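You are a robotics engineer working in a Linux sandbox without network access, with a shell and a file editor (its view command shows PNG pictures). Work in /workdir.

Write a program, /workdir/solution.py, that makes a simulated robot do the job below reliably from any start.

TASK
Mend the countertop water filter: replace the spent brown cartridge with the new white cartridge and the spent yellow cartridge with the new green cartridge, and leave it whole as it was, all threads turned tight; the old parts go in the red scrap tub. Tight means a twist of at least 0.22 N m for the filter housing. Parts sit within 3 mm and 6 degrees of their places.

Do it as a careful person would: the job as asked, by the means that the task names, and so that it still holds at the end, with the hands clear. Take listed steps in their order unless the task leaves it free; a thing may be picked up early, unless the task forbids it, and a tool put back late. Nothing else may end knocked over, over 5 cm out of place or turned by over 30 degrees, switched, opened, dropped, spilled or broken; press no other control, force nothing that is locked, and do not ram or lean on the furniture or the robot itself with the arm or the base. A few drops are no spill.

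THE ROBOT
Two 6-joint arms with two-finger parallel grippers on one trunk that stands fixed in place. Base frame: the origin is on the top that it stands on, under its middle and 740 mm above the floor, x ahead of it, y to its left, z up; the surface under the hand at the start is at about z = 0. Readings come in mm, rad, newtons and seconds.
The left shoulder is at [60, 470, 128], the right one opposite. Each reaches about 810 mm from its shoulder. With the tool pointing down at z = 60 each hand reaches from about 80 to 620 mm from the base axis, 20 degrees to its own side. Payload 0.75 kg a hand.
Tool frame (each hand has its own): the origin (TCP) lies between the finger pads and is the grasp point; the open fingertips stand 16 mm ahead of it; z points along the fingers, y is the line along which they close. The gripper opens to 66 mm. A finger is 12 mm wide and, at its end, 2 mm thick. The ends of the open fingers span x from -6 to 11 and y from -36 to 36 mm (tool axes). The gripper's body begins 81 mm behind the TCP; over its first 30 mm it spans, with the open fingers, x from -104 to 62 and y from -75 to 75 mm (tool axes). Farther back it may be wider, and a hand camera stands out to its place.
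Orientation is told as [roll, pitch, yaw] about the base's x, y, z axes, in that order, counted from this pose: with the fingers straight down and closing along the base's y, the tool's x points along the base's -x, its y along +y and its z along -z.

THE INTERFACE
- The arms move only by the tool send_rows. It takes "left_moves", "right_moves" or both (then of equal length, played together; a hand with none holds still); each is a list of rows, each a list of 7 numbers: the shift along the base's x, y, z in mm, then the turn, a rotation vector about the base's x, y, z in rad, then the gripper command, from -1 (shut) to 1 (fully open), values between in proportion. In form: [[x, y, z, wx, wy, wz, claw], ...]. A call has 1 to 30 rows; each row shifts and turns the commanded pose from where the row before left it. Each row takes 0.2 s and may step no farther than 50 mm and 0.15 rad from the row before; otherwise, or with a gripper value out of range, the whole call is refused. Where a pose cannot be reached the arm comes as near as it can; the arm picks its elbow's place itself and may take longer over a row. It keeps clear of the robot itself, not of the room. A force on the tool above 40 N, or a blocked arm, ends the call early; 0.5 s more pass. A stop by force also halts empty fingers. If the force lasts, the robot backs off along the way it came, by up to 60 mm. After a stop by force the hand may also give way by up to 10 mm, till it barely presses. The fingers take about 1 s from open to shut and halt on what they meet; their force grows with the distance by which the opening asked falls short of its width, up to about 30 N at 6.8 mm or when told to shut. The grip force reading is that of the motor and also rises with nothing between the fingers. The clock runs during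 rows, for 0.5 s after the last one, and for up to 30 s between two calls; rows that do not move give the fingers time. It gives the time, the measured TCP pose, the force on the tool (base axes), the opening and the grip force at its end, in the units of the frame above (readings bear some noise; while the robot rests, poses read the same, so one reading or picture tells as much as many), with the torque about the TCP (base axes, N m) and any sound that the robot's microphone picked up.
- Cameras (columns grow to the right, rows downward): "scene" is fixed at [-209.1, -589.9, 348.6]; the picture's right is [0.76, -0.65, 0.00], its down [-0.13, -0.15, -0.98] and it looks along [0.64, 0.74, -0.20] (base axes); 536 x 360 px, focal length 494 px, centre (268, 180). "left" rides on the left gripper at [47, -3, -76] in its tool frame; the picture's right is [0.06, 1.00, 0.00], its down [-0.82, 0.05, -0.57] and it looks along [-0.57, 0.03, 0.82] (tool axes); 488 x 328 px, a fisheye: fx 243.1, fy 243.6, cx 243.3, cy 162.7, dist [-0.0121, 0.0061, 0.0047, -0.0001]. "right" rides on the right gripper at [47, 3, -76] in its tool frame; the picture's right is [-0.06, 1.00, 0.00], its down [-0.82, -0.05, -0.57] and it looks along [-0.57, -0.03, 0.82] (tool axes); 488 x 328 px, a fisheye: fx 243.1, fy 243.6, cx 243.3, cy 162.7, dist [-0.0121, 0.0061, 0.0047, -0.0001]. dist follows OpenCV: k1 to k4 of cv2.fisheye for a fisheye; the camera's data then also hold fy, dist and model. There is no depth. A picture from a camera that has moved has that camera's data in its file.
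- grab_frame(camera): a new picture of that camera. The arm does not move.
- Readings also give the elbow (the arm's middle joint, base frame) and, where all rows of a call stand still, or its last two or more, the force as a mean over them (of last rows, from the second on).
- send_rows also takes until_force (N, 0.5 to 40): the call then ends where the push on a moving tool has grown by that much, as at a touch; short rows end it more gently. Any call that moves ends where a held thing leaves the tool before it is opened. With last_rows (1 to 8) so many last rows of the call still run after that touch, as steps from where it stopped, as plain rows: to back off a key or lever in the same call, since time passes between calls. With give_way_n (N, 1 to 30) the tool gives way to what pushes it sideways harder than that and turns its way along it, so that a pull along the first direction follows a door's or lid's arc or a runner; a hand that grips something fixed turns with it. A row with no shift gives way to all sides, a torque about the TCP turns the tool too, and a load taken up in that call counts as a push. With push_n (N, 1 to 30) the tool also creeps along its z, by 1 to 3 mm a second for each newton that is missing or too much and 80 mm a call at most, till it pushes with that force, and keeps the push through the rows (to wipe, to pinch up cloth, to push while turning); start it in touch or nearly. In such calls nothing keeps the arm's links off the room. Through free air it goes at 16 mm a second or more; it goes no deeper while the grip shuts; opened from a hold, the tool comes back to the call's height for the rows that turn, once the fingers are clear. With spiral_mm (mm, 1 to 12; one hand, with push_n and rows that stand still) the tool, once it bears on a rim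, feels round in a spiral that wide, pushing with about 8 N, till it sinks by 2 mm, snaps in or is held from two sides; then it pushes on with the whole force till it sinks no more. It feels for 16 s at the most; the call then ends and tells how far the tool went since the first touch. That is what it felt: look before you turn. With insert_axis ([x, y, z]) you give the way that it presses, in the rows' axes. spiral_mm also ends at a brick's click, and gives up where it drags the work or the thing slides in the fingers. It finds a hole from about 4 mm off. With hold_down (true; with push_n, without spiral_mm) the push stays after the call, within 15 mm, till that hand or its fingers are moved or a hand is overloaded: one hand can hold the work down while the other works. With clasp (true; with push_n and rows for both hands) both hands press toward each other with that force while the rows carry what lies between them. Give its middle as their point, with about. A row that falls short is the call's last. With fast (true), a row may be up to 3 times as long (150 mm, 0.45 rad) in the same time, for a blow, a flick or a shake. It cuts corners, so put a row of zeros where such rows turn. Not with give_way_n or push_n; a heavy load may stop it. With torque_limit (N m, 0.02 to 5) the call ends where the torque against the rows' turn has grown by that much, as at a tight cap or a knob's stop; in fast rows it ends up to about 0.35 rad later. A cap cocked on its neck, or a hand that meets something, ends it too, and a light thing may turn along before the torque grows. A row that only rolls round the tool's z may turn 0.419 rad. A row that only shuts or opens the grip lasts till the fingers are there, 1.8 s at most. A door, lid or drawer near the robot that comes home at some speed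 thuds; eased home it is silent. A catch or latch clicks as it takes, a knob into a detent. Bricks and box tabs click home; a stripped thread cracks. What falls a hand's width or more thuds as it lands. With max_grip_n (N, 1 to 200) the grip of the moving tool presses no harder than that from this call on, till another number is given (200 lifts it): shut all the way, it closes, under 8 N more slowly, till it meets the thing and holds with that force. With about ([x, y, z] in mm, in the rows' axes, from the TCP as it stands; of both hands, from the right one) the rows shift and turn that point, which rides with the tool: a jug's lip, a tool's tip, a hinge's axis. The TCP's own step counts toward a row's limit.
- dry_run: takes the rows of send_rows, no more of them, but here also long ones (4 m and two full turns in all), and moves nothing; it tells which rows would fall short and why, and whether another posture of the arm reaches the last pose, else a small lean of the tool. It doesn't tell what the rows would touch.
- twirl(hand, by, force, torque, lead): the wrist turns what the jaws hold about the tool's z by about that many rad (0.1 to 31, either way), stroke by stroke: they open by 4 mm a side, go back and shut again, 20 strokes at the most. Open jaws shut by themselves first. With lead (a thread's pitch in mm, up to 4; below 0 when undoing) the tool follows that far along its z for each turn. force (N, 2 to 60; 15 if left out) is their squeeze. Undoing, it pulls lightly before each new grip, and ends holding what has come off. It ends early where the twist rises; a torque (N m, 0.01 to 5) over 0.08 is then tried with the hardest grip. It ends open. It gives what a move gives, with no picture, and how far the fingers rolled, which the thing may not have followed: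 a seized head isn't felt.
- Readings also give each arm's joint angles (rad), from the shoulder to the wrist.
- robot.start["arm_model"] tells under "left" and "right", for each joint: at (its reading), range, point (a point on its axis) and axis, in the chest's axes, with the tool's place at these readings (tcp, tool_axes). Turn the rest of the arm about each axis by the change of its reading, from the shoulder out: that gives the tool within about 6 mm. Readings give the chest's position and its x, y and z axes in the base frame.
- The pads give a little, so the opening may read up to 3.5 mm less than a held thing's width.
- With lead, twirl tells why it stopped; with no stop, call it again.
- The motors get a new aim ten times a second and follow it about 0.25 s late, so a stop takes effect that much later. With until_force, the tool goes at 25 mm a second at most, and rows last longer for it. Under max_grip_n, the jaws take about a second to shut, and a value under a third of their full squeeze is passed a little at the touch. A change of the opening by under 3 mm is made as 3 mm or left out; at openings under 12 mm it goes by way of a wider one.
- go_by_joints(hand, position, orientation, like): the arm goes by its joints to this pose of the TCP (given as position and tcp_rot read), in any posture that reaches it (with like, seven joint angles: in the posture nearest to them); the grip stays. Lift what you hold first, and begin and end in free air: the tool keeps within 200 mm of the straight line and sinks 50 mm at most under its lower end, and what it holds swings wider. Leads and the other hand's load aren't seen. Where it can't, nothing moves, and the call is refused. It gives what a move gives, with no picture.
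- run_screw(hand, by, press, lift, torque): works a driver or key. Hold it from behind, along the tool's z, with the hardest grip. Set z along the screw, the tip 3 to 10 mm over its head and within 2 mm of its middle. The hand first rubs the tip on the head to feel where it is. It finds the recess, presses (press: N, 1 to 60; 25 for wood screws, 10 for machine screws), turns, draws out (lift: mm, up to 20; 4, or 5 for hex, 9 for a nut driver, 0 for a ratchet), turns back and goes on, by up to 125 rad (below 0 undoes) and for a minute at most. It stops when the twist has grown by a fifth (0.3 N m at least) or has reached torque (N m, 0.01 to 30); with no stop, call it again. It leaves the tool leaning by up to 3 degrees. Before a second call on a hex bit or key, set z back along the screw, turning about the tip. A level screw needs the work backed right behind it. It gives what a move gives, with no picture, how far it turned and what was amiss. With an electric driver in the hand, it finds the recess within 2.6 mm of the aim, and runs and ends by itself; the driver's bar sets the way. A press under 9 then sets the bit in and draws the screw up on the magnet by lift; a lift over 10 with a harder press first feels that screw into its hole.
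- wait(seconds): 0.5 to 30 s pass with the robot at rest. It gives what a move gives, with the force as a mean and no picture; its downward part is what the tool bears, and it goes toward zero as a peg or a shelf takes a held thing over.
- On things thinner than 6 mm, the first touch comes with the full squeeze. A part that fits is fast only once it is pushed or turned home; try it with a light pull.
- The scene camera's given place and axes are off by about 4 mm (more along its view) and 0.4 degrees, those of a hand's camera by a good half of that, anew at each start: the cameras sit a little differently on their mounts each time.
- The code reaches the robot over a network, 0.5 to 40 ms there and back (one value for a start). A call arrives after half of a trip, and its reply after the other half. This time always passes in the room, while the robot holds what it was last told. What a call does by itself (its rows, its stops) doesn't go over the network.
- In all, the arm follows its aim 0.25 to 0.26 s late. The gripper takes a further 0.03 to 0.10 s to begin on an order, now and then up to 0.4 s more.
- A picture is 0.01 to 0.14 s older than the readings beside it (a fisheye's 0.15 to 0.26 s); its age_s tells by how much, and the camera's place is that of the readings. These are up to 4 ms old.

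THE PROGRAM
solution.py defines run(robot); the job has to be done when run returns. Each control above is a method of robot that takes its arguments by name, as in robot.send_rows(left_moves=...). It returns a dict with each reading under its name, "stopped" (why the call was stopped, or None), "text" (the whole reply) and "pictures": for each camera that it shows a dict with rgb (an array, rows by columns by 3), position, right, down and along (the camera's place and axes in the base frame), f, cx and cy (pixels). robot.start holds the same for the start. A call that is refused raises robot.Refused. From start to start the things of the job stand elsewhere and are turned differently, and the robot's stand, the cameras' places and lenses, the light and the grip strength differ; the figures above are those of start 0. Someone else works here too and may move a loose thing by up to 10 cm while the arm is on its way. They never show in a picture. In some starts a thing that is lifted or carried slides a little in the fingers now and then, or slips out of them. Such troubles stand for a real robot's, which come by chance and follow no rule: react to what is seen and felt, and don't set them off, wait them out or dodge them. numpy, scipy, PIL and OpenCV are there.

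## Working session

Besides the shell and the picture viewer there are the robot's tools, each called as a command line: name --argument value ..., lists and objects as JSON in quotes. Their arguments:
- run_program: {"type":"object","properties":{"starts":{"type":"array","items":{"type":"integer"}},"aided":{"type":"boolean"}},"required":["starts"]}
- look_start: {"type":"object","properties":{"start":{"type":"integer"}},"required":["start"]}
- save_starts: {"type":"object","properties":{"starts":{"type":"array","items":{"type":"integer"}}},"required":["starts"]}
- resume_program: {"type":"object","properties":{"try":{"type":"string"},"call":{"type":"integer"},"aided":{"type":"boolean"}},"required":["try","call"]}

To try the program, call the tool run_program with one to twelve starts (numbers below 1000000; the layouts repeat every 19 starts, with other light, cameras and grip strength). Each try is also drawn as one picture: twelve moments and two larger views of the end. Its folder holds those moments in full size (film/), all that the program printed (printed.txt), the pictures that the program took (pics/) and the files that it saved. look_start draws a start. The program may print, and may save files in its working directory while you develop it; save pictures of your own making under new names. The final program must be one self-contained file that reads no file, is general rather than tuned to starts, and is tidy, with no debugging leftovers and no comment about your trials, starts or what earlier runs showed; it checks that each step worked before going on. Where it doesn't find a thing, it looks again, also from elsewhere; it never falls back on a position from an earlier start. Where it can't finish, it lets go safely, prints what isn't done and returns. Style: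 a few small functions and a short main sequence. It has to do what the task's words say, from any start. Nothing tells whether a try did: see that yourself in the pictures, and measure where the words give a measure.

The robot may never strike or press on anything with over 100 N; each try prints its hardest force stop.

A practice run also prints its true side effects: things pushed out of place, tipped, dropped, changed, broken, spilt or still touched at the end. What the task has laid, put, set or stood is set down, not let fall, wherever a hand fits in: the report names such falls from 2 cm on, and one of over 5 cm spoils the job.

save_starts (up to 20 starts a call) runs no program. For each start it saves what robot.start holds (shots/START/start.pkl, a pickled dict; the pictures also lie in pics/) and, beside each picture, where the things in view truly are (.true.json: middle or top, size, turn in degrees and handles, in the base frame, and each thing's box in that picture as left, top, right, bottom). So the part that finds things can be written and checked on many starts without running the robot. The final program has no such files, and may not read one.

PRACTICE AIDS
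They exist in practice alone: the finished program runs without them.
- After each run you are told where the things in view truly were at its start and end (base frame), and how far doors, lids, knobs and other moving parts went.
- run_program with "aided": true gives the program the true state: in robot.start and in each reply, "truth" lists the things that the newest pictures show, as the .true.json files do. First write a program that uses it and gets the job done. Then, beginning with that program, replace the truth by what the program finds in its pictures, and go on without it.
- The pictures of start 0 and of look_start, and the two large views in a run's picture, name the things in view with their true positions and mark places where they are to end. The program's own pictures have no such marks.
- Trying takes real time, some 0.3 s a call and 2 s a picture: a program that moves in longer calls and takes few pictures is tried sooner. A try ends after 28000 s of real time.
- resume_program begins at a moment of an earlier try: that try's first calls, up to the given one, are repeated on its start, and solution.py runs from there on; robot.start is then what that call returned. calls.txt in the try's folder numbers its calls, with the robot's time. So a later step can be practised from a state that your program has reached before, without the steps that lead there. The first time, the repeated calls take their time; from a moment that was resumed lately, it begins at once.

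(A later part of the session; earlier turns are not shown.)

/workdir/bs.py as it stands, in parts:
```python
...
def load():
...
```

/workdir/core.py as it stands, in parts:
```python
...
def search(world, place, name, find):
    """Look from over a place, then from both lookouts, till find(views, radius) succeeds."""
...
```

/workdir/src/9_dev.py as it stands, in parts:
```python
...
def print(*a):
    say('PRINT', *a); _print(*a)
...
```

```bash
cd /workdir && cat t23.py; python3 - <<'E'
import pickle,numpy as np
for s,(a,b) in ((15,(196,222)),(2,(196,222))):
    st,L,SN=pickle.load(open(f'runs/025_start{s}/log.pkl','rb'))
    for i in range(a,b):
        n,k,r=L[i]
        t=[(x['centre'],x['yaw'],x['tilt']) for x in r.get('truth') or [] if x['name']=='filter housing' and x['centre'][1]>0]
        print(s,i+1,n,r['left_position'],r['left_tcp_rot'],t)
E
```

```text
import pickle,sys,glob
st,L,SN=pickle.load(open(glob.glob('runs/'+sys.argv[1]+'*')[0]+'/log.pkl','rb')); last=None
for i,(n,k,r) in enumerate(L):
    for t in r.get('truth') or []:
        if sys.argv[2] in t['name'] and 'centre' in t and (t['centre'],t['yaw'])!=last: last=(t['centre'],t['yaw']); print(i+1,r.get('time_s'),t['name'],last,t['tilt'])
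15 197 send_rows [298.0, 12.6, 154.8] [-0.021, -0.021, -0.011] [([300.0, 15.0, 107.0], 34.0, 0)]
15 198 send_rows [298.0, 12.7, 154.7] [-0.023, -0.023, -0.01] [([300.0, 15.0, 107.0], 34.0, 0)]
15 199 send_rows [298.4, 12.8, 154.7] [-0.028, -0.028, 0.026] [([300.0, 15.0, 107.0], 35.0, 0)]
15 200 send_rows [298.8, 12.4, 158.1] [-0.033, -0.028, 0.026] [([300.0, 14.0, 110.0], 35.0, 0)]
15 201 send_rows [296.7, 9.8, 163.0] [-0.047, -0.038, 0.021] [([301.0, 19.0, 112.0], -44.0, 4)]
15 202 send_rows [299.1, 13.6, 174.2] [-0.049, 0.03, 1.738] [([295.0, 6.0, 111.0], -7.0, 5)]
15 203 send_rows [298.9, 12.3, 174.2] [-0.05, 0.03, 1.747] [([301.0, 7.0, 109.0], -2.0, 3)]
15 204 send_rows [306.3, 19.4, 170.8] [-0.028, 0.019, 2.361] [([313.0, 15.0, 107.0], 35.0, 0)]
15 205 send_rows [303.1, 14.0, 170.6] [-0.025, 0.035, 2.344] [([313.0, 15.0, 107.0], 34.0, 0)]
15 206 send_rows [300.0, 13.4, 170.9] [-0.049, 0.03, 1.742] [([309.0, 21.0, 109.0], 165.0, 5)]
15 207 send_rows [299.7, 12.6, 170.8] [-0.049, 0.033, 1.749] [([305.0, 19.0, 116.0], 168.0, 8)]
15 208 send_rows [301.2, 11.0, 166.2] [-0.021, 0.04, 2.346] [([301.0, 17.0, 111.0], -157.0, 7)]
15 209 send_rows [300.9, 10.6, 165.9] [-0.021, 0.04, 2.34] [([312.0, 14.0, 99.0], -157.0, 3)]
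15 210 send_rows [297.9, 11.5, 168.2] [-0.051, 0.035, 1.735] [([309.0, 23.0, 101.0], -112.0, 9)]
15 211 send_rows [299.2, 11.6, 169.2] [-0.052, 0.035, 1.751] [([305.0, 21.0, 102.0], -112.0, 11)]
15 212 send_rows [300.5, 11.7, 186.6] [-0.08, 0.033, 1.752] [([306.0, 21.0, 122.0], -113.0, 14)]
15 213 send_rows [300.2, 11.4, 186.5] [-0.079, 0.033, 1.752] [([314.0, 16.0, 113.0], -98.0, 7)]
15 214 send_rows [298.6, 13.6, 246.4] [-0.08, 0.035, 1.754] [([313.0, 15.0, 107.0], -97.0, 0)]
15 215 go_by_joints [297.8, 9.8, 227.4] [-0.066, 0.028, 1.751] [([313.0, 15.0, 107.0], -97.0, 0)]
15 216 send_rows [274.1, 47.8, 235.8] [-0.021, 0.031, -0.009] [([313.0, 15.0, 107.0], -97.0, 0)]
15 217 send_rows [279.3, 53.6, 258.6] [-0.021, 0.002, -0.016] [([313.0, 15.0, 107.0], -97.0, 0)]
15 218 send_rows [280.5, 52.5, 259.9] [-0.005, 0.028, 1.527] [([313.0, 15.0, 107.0], -97.0, 0)]
15 219 wait [280.7, 52.6, 259.9] [-0.006, 0.028, 1.532] [([313.0, 15.0, 107.0], -97.0, 0)]Traceback (most recent call last):
  File "<stdin>", line 7, in <module>
KeyError: 'left_position'
```

```bash
cd /workdir && sed -n 160,186p runs/025_start2/trace.txt | cut -c1-200; cat > t27.py <<'E'
import re,glob,sys
for f in sorted(sum([glob.glob(f'runs/{a}*/trace.txt') for a in sys.argv[1:]],[])):
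    out=[];mode=None
    for l in open(f):
        m=re.search(r'>> (\w+)',l)
        if m and m[1] in('open_housing','close_housing'): mode=m[1]; out.append('|'+mode[0])
        elif m and m[1] in('discard','insert'): mode=None
        m=re.search(r'grip \w \d+ p \[ *(\S+) +(\S+) +(\S+) *\].*gap (\S+)',l)
        if m and mode and 45<float(m[4])<58 and float(m[3])>125: out.append('%.0f'%float(m[3]))
    print(f.split('/')[1],*out)
E
python3 t27.py 02[2-5]
```

```text
[173 t=273]        settle l 1 p [  8.1 218.5 137.6] tip z 137.6 miss [0.3 0.9 2.6] 0.6 F [1.4, 2.1, 2.7] T [0.15, 0.03, 0.09] j6 1.24 gap 65.6 
[174 t=274]        line l 1 p [  6.8 216.6  97.7] tip z 97.7 miss [-1.  -1.   0.7] 0.5 F [2.5, -0.3, 2.6] T [-0.04, 0.02, -0.12] j6 1.24 gap 65.6 
[176 t=276]        settle l 2 p [  7.4 217.5  96.9] tip z 96.9 miss [-0.5 -0.1 -0.1] 0.3 F [-0.3, 1.4, 2.2] T [0.12, -0.1, 0.02] j6 1.25 gap 65.6 
[177 t=278]        grip l 1 p [  7.7 217.   96.9] tip z 96.9  F [0.9, -1.7, 5.5] T [0.31, -0.06, -0.06] j6 1.25 gap 52.7 
[178 t=280]        line l 1 p [  7.6 216.4 138.1] tip z 41.2 miss [-0.1 -1.   1.2] 0.2 F [0.4, -1.6, -5.9] T [-0.13, 0.06, 0.04] j6 1.25 gap 52.7 
[180 t=281]     hold housing of the brown cartridge 0.72 [-0.3  0.  96. ] -0.2 gap 52.7 est [  8.1 215.8  98.1] tilt 0.6 err [-3.9 -1.2  0.1] truetilt 1
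[180 t=281]     choose left 24 0 room 19
[181 t=284]        line l 1 p [  6.9 215.7 270.3] tip z 174.3 miss [-0.6 -0.7 -0.9] 0.1 F [1.9, 6.3, -6.0] T [-0.12, -0.05, 0.09] j6 1.24 gap 52.7 
[182 t=288]        swing l 1 p [199.1  11.2 266.4] tip z 170.5  F [-4.0, 16.6, -8.9] T [-0.13, 0.04, -0.11] j6 1.27 gap 52.7 
[183 t=289]        line l 1 p [199.3  11.9 231.5] tip z 135.6 miss [ 1.9 -0.9 -9.4] 0.8 F [4.7, -17.7, 4.5] T [0.08, 0.12, -0.1] j6 1.27 gap 52.7 
[185 t=290]     hold housing of the brown cartridge 0.70 [-1.9  0.  97.5] 0.3 gap 52.7 est [200.9  12.9 190.4] tilt 0.9 err [-2.1 -0.1 -0.6] truetilt 1
[185 t=290]     align 1 True filter [200.1 -70. ] 0.7 fit 216/0.96 err [0.1 0. ]
[186 t=292]        line l 1 p [196.3  13.8 232.4] tip z 134.9 miss [ 0.8 -2.6  0.5] 0.8 F [5.0, -17.0, 4.1] T [0.15, -0.02, -0.06] j6 1.27 gap 52.7 
[187 t=293]        settle l 2 p [195.4  15.3 232.8] tip z 135.3 miss [-0.4 -0.6  0.9] 0.5 F [5.1, -15.4, 4.0] T [-0.01, -0.09, -0.06] j6 1.27 gap 52.7 
[188 t=295]        line l 1 p [195.5  16.4 166.9] tip z 69.3 miss [-0.4  1.1  2.3] 0.2 F [1.7, -7.6, 2.1] T [0.09, 0.11, -0.05] j6 1.28 gap 52.7 
[190 t=296]     hold housing of the brown cartridge 0.80 [-1.4 -0.1 96.1] -0.3 gap 52.7 est [196.7  16.6 126.2] tilt 0.7 err [-1.3 -0.4  1.2] truetilt 1
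[190 t=296]     align 1 True filter [200.9 -70.3] 0.8 fit 169/0.98 err [ 0.9 -0.3]
[195 t=301]        line l 1 p [195.9  17.4 166.2] tip z 70.2 miss [-0.6  2.9  0. ] 0.3 F [-1.4, 7.4, -3.5] T [-0.17, 0.0, -0.01] j6 1.28 gap 52.7 
[195 t=301]        settle l 5 p [195.9  17.4 166.2] tip z 70.2 miss [-0.6  2.9  0. ] 0.3 F [-1.4, 7.4, -3.5] T [-0.17, 0.0, -0.01] j6 1.28 gap 52.7 
[196 t=303]        line l 1 p [196.2  16.1 154.2] tip z 58.2 miss [0.  0.9 4.2] 0.3 F [1.3, 0.3, 2.0] T [0.11, 0.1, 0.07] j6 1.28 gap 52.7 
[198 t=305]        lower l 2 p [194.3  14.5 149.8] tip z 53.8  F [1.5, -3.8, 9.5] T [0.46, 0.16, 0.06] j6 1.27 gap 52.0 2.7526071478306875
[199 t=306]    ! send_rows stopped in row 3 (left hand): the torque grew by the amount asked; the commanded pose is now the measured one stopped in row 3 (left hand): the torque grew by the amount ask
[199 t=306]        roll l 1 p [193.2  14.  149.8] tip z 53.8  F [-3.6, 7.9, -4.8] T [-0.65, -0.1, 0.12] j6 1.31 gap 51.7 False
[199 t=306]     on_thread True [195.4  13.2  53.8] 0.12 est [196.7  16.6 126.2] tilt 0.7 err [-3.3  1.6 19.2] truetilt 0
[201 t=308]        grip l 1 p [192.8  14.2 153.6] tip z 153.6  F [0.0, -6.2, -1.6] T [0.04, -0.02, 0.04] j6 1.31 gap 65.6 
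[202 t=310]        roll l 1 p [196.3  15.7 159.7] tip z 159.7  F [-0.3, 6.8, -2.8] T [0.15, -0.02, -0.1] j6 2.84 gap 65.6 True
[203 t=312]        grip l 1 p [199.3  16.6 160.3] tip z 160.3  F [-1.5, 9.4, -0.8] T [-0.16, -0.17, -0.13] j6 2.85 gap 52.7 
022_start7
023_start7 |o |c |c 294 163 161 158 154 |o 138 140 142 145 |c 154 152 149 145
024_start10 |o 139 145 149 152 |c 164 160 157 155 |o 138 139 141 144 |c |c 157 154 151 148
024_start11 |o 143 148 152 155 |o 143 143 142 143 144 146 151 154 |o |c 166 164 158 156 |o 135 137 139 142 |c 154 150 146 144
024_start12 |o 137 139 141 144 |c 157 152 148 145 |o 135 137 140 143
024_start13 |o 139 143 146 150 |c 162 158 155 152 |o 136 137 140 143 |c 154 151 148 145
024_start14 |o 138 141 147 151 |c 163 161 157 154 |o 136 137 139 142 |c 162 158 155 152
024_start15 |o 138 141 147 149
024_start17 |o 138 143 146 150 |c 160 157 153 150 |o 136 138 141 143
024_start2 |o 138 139 142 145 |c 160 155 150 148 |o 138 140 142 145 |c |c |c |c |c |c |c |c |c |c |c
025_start10 |o 138 143 147 151 |c 169 166 161 158 |o 136 137 140 142 |c 156 153 150 147
025_start12 |o 134 136 139 143 |c 160 160 151 154 |o 136 138 140 143 |c 155 152 149 146
025_start15 |o 139 143 147 152 |c 169 165 164 |c |c |c |c |c |c |c |c |c |c |c
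025_start17 |o 138 142 145 149 |c 160 155 154 148 |o 136 138 141 143 |c 155 152 148 146
025_start2 |o 138 139 141 144 |c 160 156 153 151 |c |c 136 |c 133 |c
025_start7 |o 135 136 139 142 |c 161 155 152 147 |o 137 139 142 144 |c 151 148 145 142
```

```bash
cd /workdir && cat > t28.py <<'E'
import pickle,numpy as np,glob,sys
np.set_printoptions(precision=1,suppress=True,linewidth=200)
for d in sorted(sum([glob.glob(f'runs/{a}*') for a in sys.argv[1:]],[])):
    st,L,SN=pickle.load(open(d+'/log.pkl','rb'))
    for i,(n,k,r) in enumerate(L):
        if k.get('torque_limit')==0.2 and r['stopped']:
            side='left' if 'left_moves' in k else 'right'
            z=lambda j:L[j][2][side+'_position'][2]
            sh=lambda j:np.array(L[j][1].get(side+'_moves',[[0]*7]))[:,:3].sum(0)
            print(d[5:],side,i+1,'z',[z(j) for j in range(i-1,i+5) if L[j][0]=='send_rows'],'relax',sh(i+1),'lower',[round(sh(j)[2],1) for j in range(i-4,i) if L[j][0]=='send_rows'])
E
python3 t28.py 02[45]
```

```text
024_start10 left 200 z [147.8, 147.8, 153.0, 155.0, 164.5, 164.1] relax [ 0.9 -1.5 14.8] lower [np.float64(0.1), np.float64(-7.8), np.float64(-4.0), np.float64(-4.0)]
024_start10 right 501 z [150.6, 148.8, 148.9, 152.5, 156.6, 156.4] relax [1.5 0.9 7.7] lower [np.float64(-4.0), np.float64(-4.0), np.float64(0.0), np.float64(-4.0)]
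024_start11 left 278 z [149.0, 148.9, 149.7, 154.0, 166.4, 166.4] relax [ 0.8 -1.7 15.1] lower [np.float64(0.0), np.float64(-12.3), np.float64(-4.0), np.float64(-4.0)]
024_start11 right 493 z [148.8, 148.7, 149.1, 150.3, 156.5, 156.8] relax [1.7 0.2 7.7] lower [np.float64(0.0), np.float64(-13.7), np.float64(-4.0), np.float64(-4.0)]
024_start12 left 216 z [145.2, 144.9, 145.1, 144.9, 154.9, 155.0] relax [-0.3 -2.2  9.2] lower [np.float64(0.0), np.float64(-25.9), np.float64(-4.0)]
024_start13 left 198 z [141.4, 141.0, 141.8, 144.3, 153.8, 153.7] relax [ 0.3 -1.8 11.7] lower [np.float64(-0.0), np.float64(-3.1), np.float64(-4.0), np.float64(-4.0)]
024_start13 right 398 z [150.7, 149.7, 151.4, 152.8, 156.9, 157.1] relax [-0.6  2.4  7.1] lower [np.float64(-13.3), np.float64(-4.0), np.float64(-4.0)]
024_start14 left 212 z [147.0, 147.0, 146.9, 147.0, 161.8, 161.6] relax [-0.8 -0.4 12.9] lower [np.float64(0.0), np.float64(-9.5), np.float64(-4.0), np.float64(-4.0)]
024_start14 right 409 z [149.4, 149.4, 150.1, 151.9, 159.7, 159.9] relax [2.1 0.4 9.7] lower [np.float64(-0.1), np.float64(-10.2), np.float64(-4.0), np.float64(-4.0)]
024_start17 left 206 z [146.2, 146.1, 149.3, 150.5, 156.3, 156.4] relax [-0.6  0.5 11.1] lower [np.float64(0.0), np.float64(0.0), np.float64(-8.0), np.float64(-4.0)]
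024_start2 left 198 z [145.5, 145.4, 146.9, 149.7, 155.5, 156.3] relax [0.8 0.6 9.9] lower [np.float64(0.1), np.float64(-22.9), np.float64(-4.0), np.float64(-4.0)]
024_start2 right 967 z [173.7, 173.8, 174.6, 176.9, 182.3, 184.8] relax [0.4 2.8 8.8] lower [np.float64(5.7), np.float64(-16.3), np.float64(-4.0), np.float64(-4.0)]
025_start10 left 214 z [150.9, 150.7, 152.5, 155.8, 167.5, 167.9] relax [ 1.2 -1.2 15.7] lower [np.float64(-12.3), np.float64(-4.0), np.float64(-4.0), np.float64(-4.0)]
025_start10 right 404 z [147.6, 147.5, 147.5, 147.6, 153.0, 153.1] relax [1.8 2.5 5.9] lower [np.float64(0.0), np.float64(-11.3), np.float64(-4.0), np.float64(-4.0)]
025_start12 left 205 z [148.2, 148.0, 149.1, 149.2, 157.4, 158.5] relax [ 0.6 -1.6 13.7] lower [np.float64(0.0), np.float64(-20.2), np.float64(-4.0), np.float64(-4.0)]
025_start12 right 434 z [147.6, 147.4, 147.5, 148.2, 153.4, 153.1] relax [2.1 1.8 6.1] lower [np.float64(-4.0), np.float64(-4.0), np.float64(-4.0), np.float64(-4.0)]
025_start15 left 199 z [154.7, 154.7, 158.1, 163.0, 174.2, 174.2] relax [-0.2 -2.1 17.6] lower [np.float64(-6.1), np.float64(-4.0), np.float64(-4.0), np.float64(-4.0)]
025_start17 left 205 z [144.4, 144.3, 144.7, 145.7, 155.7, 155.8] relax [ 1.1 -1.4 10.9] lower [np.float64(0.0), np.float64(0.0), np.float64(-12.0), np.float64(-4.0)]
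025_start17 right 408 z [148.6, 148.0, 148.2, 149.0, 154.7, 154.8] relax [0.9 3.6 7.1] lower [np.float64(-4.0), np.float64(-4.0), np.float64(-4.0), np.float64(-4.0)]
025_start2 left 199 z [145.7, 145.8, 148.2, 150.4, 156.7, 157.6] relax [ 0.2 -0.7 12.1] lower [np.float64(0.6), np.float64(-19.5), np.float64(-4.0), np.float64(-4.0)]
025_start7 left 204 z [145.9, 145.8, 147.5, 151.7, 159.5, 160.5] relax [ 0.1 -0.7 12.7] lower [np.float64(-24.7), np.float64(-4.0), np.float64(-4.0), np.float64(-4.0)]
025_start7 right 417 z [147.5, 147.3, 147.4, 147.4, 152.2, 152.5] relax [0.7 2.1 5.6] lower [np.float64(-12.3), np.float64(-4.0), np.float64(-4.0)]
```

```bash
cd /workdir && python3 - <<'E'
import pickle,numpy as np
st,L,SN=pickle.load(open(f'runs/025_start2/log.pkl','rb'))
for i in range(196,219):
    n,k,r=L[i]
    t=[(x['name'][:8],x['centre'],x['yaw'],x['tilt']) for x in r.get('truth') or [] if 'centre' in x and (x['name']=='filter housing' and x['centre'][1]>0 or x['name']=='black cartridge')]
    print(i+1,len(k.get('left_moves',[])),r['left_position'],r['left_force'],r['left_ft_torque'],r['left_finger_gap'],r['left_gripper_force'],t)
E
```

```text
197 3 [193.5, 10.3, 145.7] [0.0, -2.1, 3.2] [0.05, 0.1, 0.02] 52.0 30.5 [('black ca', [200.0, -69.0, 86.0], -90.0, 0), ('filter h', [200.0, 16.0, 107.0], 43.0, 0)]
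198 3 [193.5, 10.3, 145.7] [1.5, -3.8, 9.5] [0.46, 0.16, 0.06] 52.0 30.9 [('black ca', [200.0, -69.0, 86.0], -90.0, 0), ('filter h', [200.0, 16.0, 107.0], 43.0, 0)]
199 6 [192.3, 9.9, 145.8] [-3.6, 7.9, -4.8] [-0.65, -0.1, 0.12] 51.7 29.5 [('black ca', [200.0, -69.0, 86.0], -90.0, 0), ('filter h', [200.0, 15.0, 107.0], 43.0, 0)]
200 2 [192.5, 9.6, 148.2] [3.2, -13.4, -0.3] [0.0, 0.07, 0.0] 51.7 29.2 [('black ca', [200.0, -69.0, 86.0], -90.0, 0), ('filter h', [200.0, 15.0, 109.0], 42.0, 0)]
201 2 [191.5, 9.8, 150.4] [0.0, -6.2, -1.6] [0.04, -0.02, 0.04] 65.6 0.1 [('black ca', [200.0, -70.0, 86.0], -90.0, 0), ('filter h', [200.0, 15.0, 107.0], 73.0, 0)]
202 5 [195.5, 11.3, 156.7] [-0.3, 6.8, -2.8] [0.15, -0.02, -0.1] 65.6 0.1 [('black ca', [200.0, -70.0, 86.0], -90.0, 0), ('filter h', [200.0, 15.0, 107.0], 73.0, 0)]
203 2 [198.2, 11.8, 157.6] [-1.5, 9.4, -0.8] [-0.16, -0.17, -0.13] 52.7 33.3 [('black ca', [200.0, -70.0, 86.0], -90.0, 0), ('filter h', [200.0, 16.0, 108.0], 74.0, 0)]
204 16 [197.5, 10.8, 154.1] [3.6, -5.8, 4.3] [-0.29, 0.79, 0.15] 52.4 31.5 [('black ca', [200.0, -70.0, 86.0], -90.0, 0), ('filter h', [200.0, 15.0, 104.0], 110.0, 0)]
205 2 [195.9, 8.8, 153.9] [3.2, -7.9, 1.6] [0.11, 0.09, 0.13] 66.0 0.0 [('black ca', [200.0, -70.0, 86.0], -90.0, 0), ('filter h', [200.0, 15.0, 104.0], 110.0, 0)]
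206 16 [195.1, 11.1, 152.2] [-1.5, 7.2, -3.4] [-0.15, 0.03, -0.1] 66.0 0.1 [('black ca', [200.0, -70.0, 86.0], -90.0, 0), ('filter h', [200.0, 15.0, 105.0], 127.0, 0)]
207 2 [198.1, 11.6, 152.9] [1.5, 1.2, 0.1] [0.1, 0.03, 0.01] 53.0 33.0 [('black ca', [200.0, -70.0, 86.0], -90.0, 0), ('filter h', [200.0, 15.0, 105.0], 129.0, 0)]
208 16 [197.8, 10.8, 150.7] [3.5, -9.4, 5.5] [0.08, 0.61, 0.16] 53.0 32.4 [('black ca', [200.0, -70.0, 86.0], -90.0, 0), ('filter h', [200.0, 15.0, 102.0], 163.0, 0)]
209 2 [196.1, 9.1, 150.2] [1.8, -4.5, 1.0] [-0.16, 0.06, 0.15] 66.0 0.0 [('black ca', [200.0, -70.0, 86.0], -90.0, 0), ('filter h', [200.0, 15.0, 102.0], 162.0, 0)]
210 16 [195.9, 11.5, 147.9] [-1.2, 7.5, -2.8] [-0.15, 0.04, -0.09] 66.0 0.0 [('black ca', [200.0, -70.0, 86.0], -90.0, 0), ('filter h', [200.0, 15.0, 102.0], 179.0, 0)]
211 2 [198.2, 12.0, 149.1] [1.2, 0.5, 0.5] [0.09, -0.01, -0.01] 53.4 32.7 [('black ca', [200.0, -70.0, 86.0], -90.0, 0), ('filter h', [200.0, 15.0, 102.0], 179.0, 0)]
212 16 [197.3, 11.6, 147.3] [3.3, -6.9, 6.1] [-0.2, 0.73, 0.2] 53.0 32.2 [('black ca', [200.0, -70.0, 86.0], -90.0, 0), ('filter h', [200.0, 15.0, 99.0], -146.0, 0)]
213 2 [196.2, 9.1, 147.2] [3.0, -7.0, 2.7] [0.07, 0.11, 0.13] 66.0 0.0 [('black ca', [200.0, -70.0, 86.0], -90.0, 0), ('filter h', [200.0, 15.0, 99.0], -146.0, 0)]
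214 16 [196.1, 11.8, 147.1] [-1.3, 7.0, -2.6] [-0.03, 0.07, -0.07] 66.0 0.1 [('black ca', [200.0, -70.0, 86.0], -90.0, 0), ('filter h', [200.0, 15.0, 99.0], -133.0, 0)]
215 2 [198.2, 11.5, 147.4] [-0.4, 8.5, -0.5] [-0.17, -0.28, -0.15] 53.0 33.0 [('black ca', [200.0, -70.0, 86.0], -90.0, 0), ('filter h', [200.0, 15.0, 99.0], -133.0, 0)]
216 3 [199.1, 11.3, 147.2] [4.8, -12.1, 6.5] [0.81, 0.5, 0.17] 53.4 32.6 [('black ca', [200.0, -70.0, 86.0], -90.0, 0), ('filter h', [200.0, 15.0, 99.0], -177.0, 0)]
217 30 [198.7, 9.6, 145.9] [1.7, 0.3, -0.5] [-0.26, 0.07, 0.63] 53.0 31.5 [('black ca', [200.0, -69.0, 86.0], -90.0, 0), ('filter h', [200.0, 15.0, 98.0], 49.0, 0)]
218 30 [229.4, 14.8, 153.5] [5.3, 0.5, -3.5] [0.06, -0.07, -0.02] 0.0 23.1 [('black ca', [198.0, -69.0, 86.0], -90.0, 1), ('filter h', [198.0, 16.0, 99.0], 46.0, 1)]
219 1 [231.4, 15.5, 153.5] [4.2, 0.9, -2.2] [0.07, 0.11, 0.21] 0.0 23.0 [('black ca', [200.0, -69.0, 86.0], -90.0, 0), ('filter h', [200.0, 16.0, 98.0], 46.0, 0)]
```

```bash
cd /workdir && for s in 10 17 12; do echo == $s; n=$(grep -n "force on the tool passed\|out of reach" runs/025_start$s/trace.txt | head -1 | cut -d: -f1); sed -n $((n-9)),$((n+$([ $s = 10 ] && echo 5 || echo 22)))p runs/025_start$s/trace.txt | cut -c1-190; done
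```

```text
== 10
[413 t=670]        roll r 1 p [ 292.6 -156.1  150.1] tip z 150.1  F [-4.9, -7.7, 0.4] T [0.0, -0.49, 0.13] j6 2.85 gap 52.5 True
[414 t=671]        grip r 1 p [ 291.8 -155.9  150.2] tip z 150.2  F [-5.0, -8.2, -2.7] T [0.04, -0.14, 0.11] j6 2.86 gap 65.5 
[415 t=675]        roll r 1 p [ 291.9 -155.4  149.9] tip z 149.9  F [-4.2, -6.7, -2.9] T [0.11, -0.01, -0.14] j6 -2.83 gap 65.5 True
[416 t=676]        grip r 1 p [ 291.9 -156.4  149.5] tip z 149.5  F [-2.7, -6.7, -0.4] T [0.49, 0.19, 0.01] j6 -2.84 gap 53.0 
[417 t=681]        roll r 1 p [ 292.  -156.7  147.1] tip z 147.1  F [-4.3, -8.0, 0.9] T [-0.2, -0.38, 0.16] j6 2.85 gap 53.0 True
[418 t=682]        grip r 1 p [ 291.8 -155.8  145.9] tip z 145.9  F [-3.5, -7.3, -3.1] T [0.04, -0.14, 0.12] j6 2.86 gap 66.0 
[419 t=686]        roll r 1 p [ 291.5 -155.7  146.9] tip z 146.9  F [-4.2, -5.6, -2.6] T [0.08, -0.09, -0.1] j6 -2.83 gap 66.0 True
[420 t=688]        grip r 1 p [ 291.6 -156.2  146.7] tip z 146.7  F [-2.5, -2.5, 0.7] T [0.05, -0.14, -0.14] j6 -2.84 gap 52.5 
[421 t=689]        roll r 1 p [ 291.8 -155.5  146.2] tip z 146.2  F [-1.8, -3.3, 1.5] T [-0.58, -0.12, 0.17] j6 -2.09 gap 52.5 True
[422 t=693]    ! send_rows stopped in row 17 (right hand): the force on the tool passed its limit at 40 N (the readings are from after the stop); the commanded pose is now the measured one s
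[422 t=693]        roll r 1 p [ 293.  -155.1  146.3] tip z 146.3  F [-2.1, -2.7, 0.0] T [0.26, -0.09, -0.19] j6 -0.95 gap 52.5 False
[422 t=693]     screw_down 18.96
[423 t=694]        roll r 1 p [ 292.5 -155.3  146.3] tip z 146.3  F [-0.8, -3.8, 0.3] T [0.14, 0.23, 0.56] j6 -0.94 gap 52.5 True
[423 t=694]     tighten 0.013 0.56 52.5
[423 t=694] >> let_go right
== 17
[314 t=514]        settle l 4 p [93.9 34.7 79.4] tip z 79.4 miss [ 0.5 -0.6 -0.6] 0.2 F [-0.6, 1.3, 3.6] T [0.16, -0.02, -0.09] j6 -0.42 gap 52.9 
[315 t=515]        grip l 1 p [94.1 33.4 80.4] tip z 80.4  F [-1.6, 2.1, 2.9] T [-0.1, -0.12, 0.05] j6 -0.43 gap 30.4 
[316 t=517]        line l 1 p [ 94.1  35.1 110.9] tip z 30.6 miss [ 0.   3.7 -9.4] 1.5 F [0.6, 0.5, -8.0] T [-0.17, 0.02, -0.01] j6 -0.33 gap 30.4 
[318 t=518]     hold yellow cartridge 0.79 [49.4  0.2 62.7] -37.5 gap 30.4 est [94.4 36.1 79.3] tilt 1.1 err [0.4 2.1 0.3] truetilt 1
[318 t=518]     choose left 16 10 room 39
[319 t=521]        line l 1 p [ 93.7  34.  211.5] tip z 131.7 miss [-0.1 -0.9  1.4] 0.4 F [-0.1, -1.0, -8.3] T [-0.2, 0.04, 0.03] j6 -0.25 gap 30.4 
[320 t=527]        swing l 1 p [180.4 236.5 173. ] tip z 146.8  F [1.9, -9.3, 0.7] T [-0.2, 0.17, 0.05] j6 -1.36 gap 30.4 
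[321 t=529]        line l 1 p [180.6 236.6 109.8] tip z 84.9 miss [-0.8 -2.4  1.3] 0.3 F [0.8, -1.8, 2.5] T [0.13, 0.1, 0.01] j6 -1.21 gap 30.4 
[323 t=530]     hold yellow cartridge 0.84 [49.4  0.2 62.4] -37.7 gap 30.4 est [210.7 241.9 100.2] tilt 71.3 err [0.7 1.9 1.2] truetilt 71
[324 t=534]    ! send_rows stopped in row 14 (left hand): the force on the tool passed its limit at 40 N (the readings are from after the stop); the commanded pose is now the measured one st
[324 t=534] PRINT Mishap: the left arm was stopped: stopped in row 14 (left hand): the force on the tool passed its limit at 40 N (the readings are from after the stop); the commanded pose i
[324 t=534] >> recover 
[325 t=535]        line l 1 p [193.6 231.   64.9] tip z 43.1 miss [-0.6 -2.7  3.1] 1.1 F [-1.1, 1.4, -7.6] T [-0.19, 0.0, -0.04] j6 -1.01 gap 30.4 
[325 t=535] >> discard yellow cartridge
[325 t=535]     choose left 16 10 room 41
[325 t=535]     choose left 16 10 room 39
[325 t=535]     choose left 16 14 room 30
[325 t=535]     choose left 16 14 room 16
[325 t=535]     choose left 16 4 room 44
[325 t=535]     choose left 16 14 room 37
[325 t=535]     choose left 16 10 room 39
[327 t=538]        line l 1 p [192.2 231.3  78.1] tip z 56.1 miss [-1.3  2.3 -4.7] 1.0 F [-0.4, 0.5, -7.9] T [-0.17, 0.02, -0.08] j6 -1.07 gap 30.4 
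[328 t=539]        swing l 1 p [181.9 237.5 108.9] tip z 84.0  F [0.5, 0.8, -8.4] T [-0.18, 0.0, -0.02] j6 -1.21 gap 30.4 
[330 t=540]     hold yellow cartridge 0.80 [46.5  0.2 64.4] -36.6 gap 30.4 est [210.9 243.6  97. ] tilt 70.0 err [ 0.9  2.6 -1. ] truetilt 63
[331 t=544]    ! send_rows stopped in row 14 (left hand): the force on the tool passed its limit at 40 N (the readings are from after the stop); the commanded pose is now the measured one st
[331 t=544] PRINT Mishap: the left arm was stopped: stopped in row 14 (left hand): the force on the tool passed its limit at 40 N (the readings are from after the stop); the commanded pose i
[331 t=544] >> recover 
[332 t=545]        line l 1 p [192.8 230.7  69.1] tip z 43.6 miss [-0.3 -3.4  3.6] 0.6 F [-0.7, 1.0, -8.0] T [-0.18, 0.02, -0.07] j6 -1.05 gap 30.4 
[332 t=545] >> discard yellow cartridge
[332 t=545]     choose left 16 10 room 41
[332 t=545]     choose left 16 10 room 39
[332 t=545]     choose left 16 14 room 30
== 12
[113 t=205]        swing l 1 p [187.   61.3 200.9] tip z 200.9  F [3.6, -8.8, 0.7] T [0.17, 0.12, 0.03] j6 -0.26 gap 53.0 
[114 t=206]        line l 1 p [189.5  60.1 155. ] tip z 155.0 miss [ 1.6 -1.1  2.1] 0.3 F [1.1, -0.9, 3.3] T [0.12, 0.16, -0.05] j6 -0.79 gap 53.0 
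[116 t=207]     align 1 True filter [198.7 -71. ] -0.7 fit 118/0.99 err [-1.3 -1. ]
[117 t=209]        line l 1 p [190.3  42.5 141.9] tip z 141.9 miss [-1.4 -1.4  1.8] 0.4 F [-2.3, 6.3, 1.0] T [0.04, 0.12, -0.05] j6 -1.43 gap 53.0 
[119 t=211]        settle l 2 p [192.1  42.2 141.9] tip z 141.9 miss [ 0.4 -1.6  1.8] 0.4 F [-0.9, 2.9, 1.5] T [-0.01, -0.05, 0.12] j6 -1.57 gap 53.0 
[120 t=212]        line l 1 p [203.1  18.2 113.7] tip z 113.7 miss [ 3.4  4.2 -4.3] 0.8 F [-1.0, 6.5, 2.0] T [0.17, 0.03, 0.13] j6 -2.60 gap 53.0 
[121 t=213]        line l 1 p [201.   14.5 117.1] tip z 117.1 miss [ 1.3  0.5 -0.9] 0.2 F [-1.9, 8.2, 0.2] T [0.08, -0.05, 0.02] j6 -2.52 gap 53.0 
[125 t=217]        settle l 5 p [199.8  12.9 116.7] tip z 116.7 miss [ 0.1 -1.  -1.3] 0.2 F [-0.5, 3.5, 1.6] T [0.14, 0.0, 0.11] j6 -2.50 gap 53.0 
[126 t=218]        grip l 1 p [199.4  13.  116.5] tip z 116.5  F [-2.2, 5.0, 0.0] T [0.07, -0.06, -0.01] j6 -2.47 gap 30.4 
[127 t=219]    ! send_rows None left hand out of reach, approached as far as the arm can: row 3 (row 3: the arm can't take that pose from this posture; short by 5.0 mm and 0.017 rad)
[127 t=219] PRINT Mishap: the left arm was stopped: out of reach
[127 t=219] >> recover 
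[128 t=223]        line l 1 p [197.4  11.5 233.2] tip z 154.7 miss [-0.9 -4.2 11.7] 0.9 F [1.1, -0.2, -7.0] T [-0.17, -0.1, -0.04] j6 -0.21 gap 30.4 
[128 t=223] >> discard brown cartridge
[128 t=223]     choose left 16 8 room 9
[128 t=223]     choose left 16 0 room 1
[128 t=223]     choose left 16 8 room 31
[128 t=223]     choose left 16 0 room 37
[128 t=223]     choose left 16 8 room 57
[128 t=223]     choose left 16 2 room 54
[128 t=223]     choose left 16 0 room 37
[130 t=228]        swing l 1 p [186.1 204.8 113.6] tip z 90.4  F [-3.1, 7.3, -2.7] T [-0.16, 0.01, -0.08] j6 -0.12 gap 30.4 
[132 t=229]     hold brown cartridge 0.76 [61.9 -0.  45.3] -54.1 gap 30.4 est [178.7 231.5 104. ] tilt 72.2 err [ 2.7 -1.5  3. ] truetilt 71
[133 t=233]        line l 1 p [188.2 200.3  26.8] tip z 0.9 miss [-0.9  0.8 -2.5] 0.5 F [1.3, -2.8, 8.0] T [-0.05, 0.08, 0.01] j6 -0.12 gap 30.4 
[133 t=233] >> let_go left
[135 t=236]        grip l 1 p [185.8 198.4  26.4] tip z 26.4  F [1.0, -2.8, 0.2] T [0.16, -0.02, 0.01] j6 -0.18 gap 42.4 
[136 t=238]        line l 1 p [191.6 184.1  82.9] tip z 82.9 miss [-1.1  0.7 -3.4] 0.9 F [0.7, 0.5, -4.8] T [-0.15, 0.06, -0.08] j6 -0.12 gap 42.4 
[138 t=239]     see brown cartridge 0.70 lying 20 [190.  179.6  20.5]
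[138 t=239]     track brown cartridge est [177.3 225.4  20.5] tilt 90.0 err [ 3.3 -2.6 -0.5] truetilt 90
[138 t=239] >> insert left white cartridge brown
[138 t=239]     choose left 24 1 room 31
[138 t=239] >> pick left white cartridge
```

```bash
cd /workdir && python3 t23.py 025_start17 "spent brown" | tail -22; grep -n "track brown\|tub " runs/025_start17/trace.txt | cut -c1-180; sed -n '/>> discard brown/,/>> insert/p' runs/025_start17/trace.txt | tail -9 | cut -c1-170
```

```text
1 0.8 spent brown cartridge ([200.0, 15.0, 86.0], -90.0) 0
87 136.1 spent brown cartridge ([200.0, 16.0, 86.0], -90.0) 0
119 195.9 spent brown cartridge ([199.0, 16.0, 86.0], -90.0) 1
120 197.7 spent brown cartridge ([198.0, 16.0, 120.0], -90.0) 1
121 198.7 spent brown cartridge ([198.0, 16.0, 121.0], -90.0) 1
123 201.4 spent brown cartridge ([199.0, 17.0, 182.0], -90.0) 1
124 205.5 spent brown cartridge ([182.0, 244.0, 162.0], -119.0) 70
125 207.4 spent brown cartridge ([183.0, 247.0, 99.0], -120.0) 70
128 212.3 spent brown cartridge ([183.0, 248.0, 27.0], -137.0) 81
129 213.2 spent brown cartridge ([183.0, 249.0, 27.0], -137.0) 81
130 214.7 spent brown cartridge ([182.0, 247.0, 21.0], -169.0) 90
324 533.9 spent brown cartridge ([181.0, 246.0, 20.0], -168.0) 90
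325 535.0 spent brown cartridge ([181.0, 246.0, 20.0], -169.0) 90
340 556.3 spent brown cartridge ([180.0, 246.0, 20.0], -169.0) 90
26:[42 t=35]     tub 12 True [214.  262.    0.2] [([210.0, 260.0, 20.0], 11.0)]
43:[74 t=100]     tub 12 True [210.  262.    0.2] [([210.0, 260.0, 20.0], 11.0)]
117:[133 t=218]     track brown cartridge est [182.6 248.   20.5] tilt 90.0 err [ 0.6  1.  -0.5] truetilt 90
[125 t=207]        line l 1 p [188.6 219.5 110.6] tip z 82.4 miss [ 0.2 -1.9 -0.2] 1.0 F [0.6, -1.3, 3.6] T [0.11, 0.15, -0.06] j6 -0.27 gap 30.4 
[127 t=208]     hold brown cartridge 0.71 [49.7  0.8 66.8] -37.0 gap 30.4 est [182.4 253.1  97.2] tilt 70.5 err [-0.6  6.1 -1.8] truetilt 70
[128 t=212]        line l 1 p [190.3 220.7  34.8] tip z 7.4 miss [ 1.1 -0.4  5.3] 0.2 F [2.0, -6.2, 16.1] T [-0.01, 0.06, 0.11] j6 -0.23 gap 30.4 
[128 t=212] >> let_go left
[130 t=215]        grip l 1 p [190.  220.7  34.7] tip z 34.7  F [0.4, -4.2, -0.5] T [0.11, 0.04, 0.07] j6 -0.23 gap 42.5 
[131 t=217]        line l 1 p [197.2 188.4  83.5] tip z 83.5 miss [-0.3  1.7 -2.6] 0.6 F [-3.1, 10.4, -1.0] T [-0.21, -0.02, 0.03] j6 -0.23 gap 42.5 
[133 t=218]     see brown cartridge 0.67 lying 20 [192.1 201.5  20.5]
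[133 t=218]     track brown cartridge est [182.6 248.   20.5] tilt 90.0 err [ 0.6  1.  -0.5] truetilt 90
[133 t=218] >> insert left white cartridge brown
```

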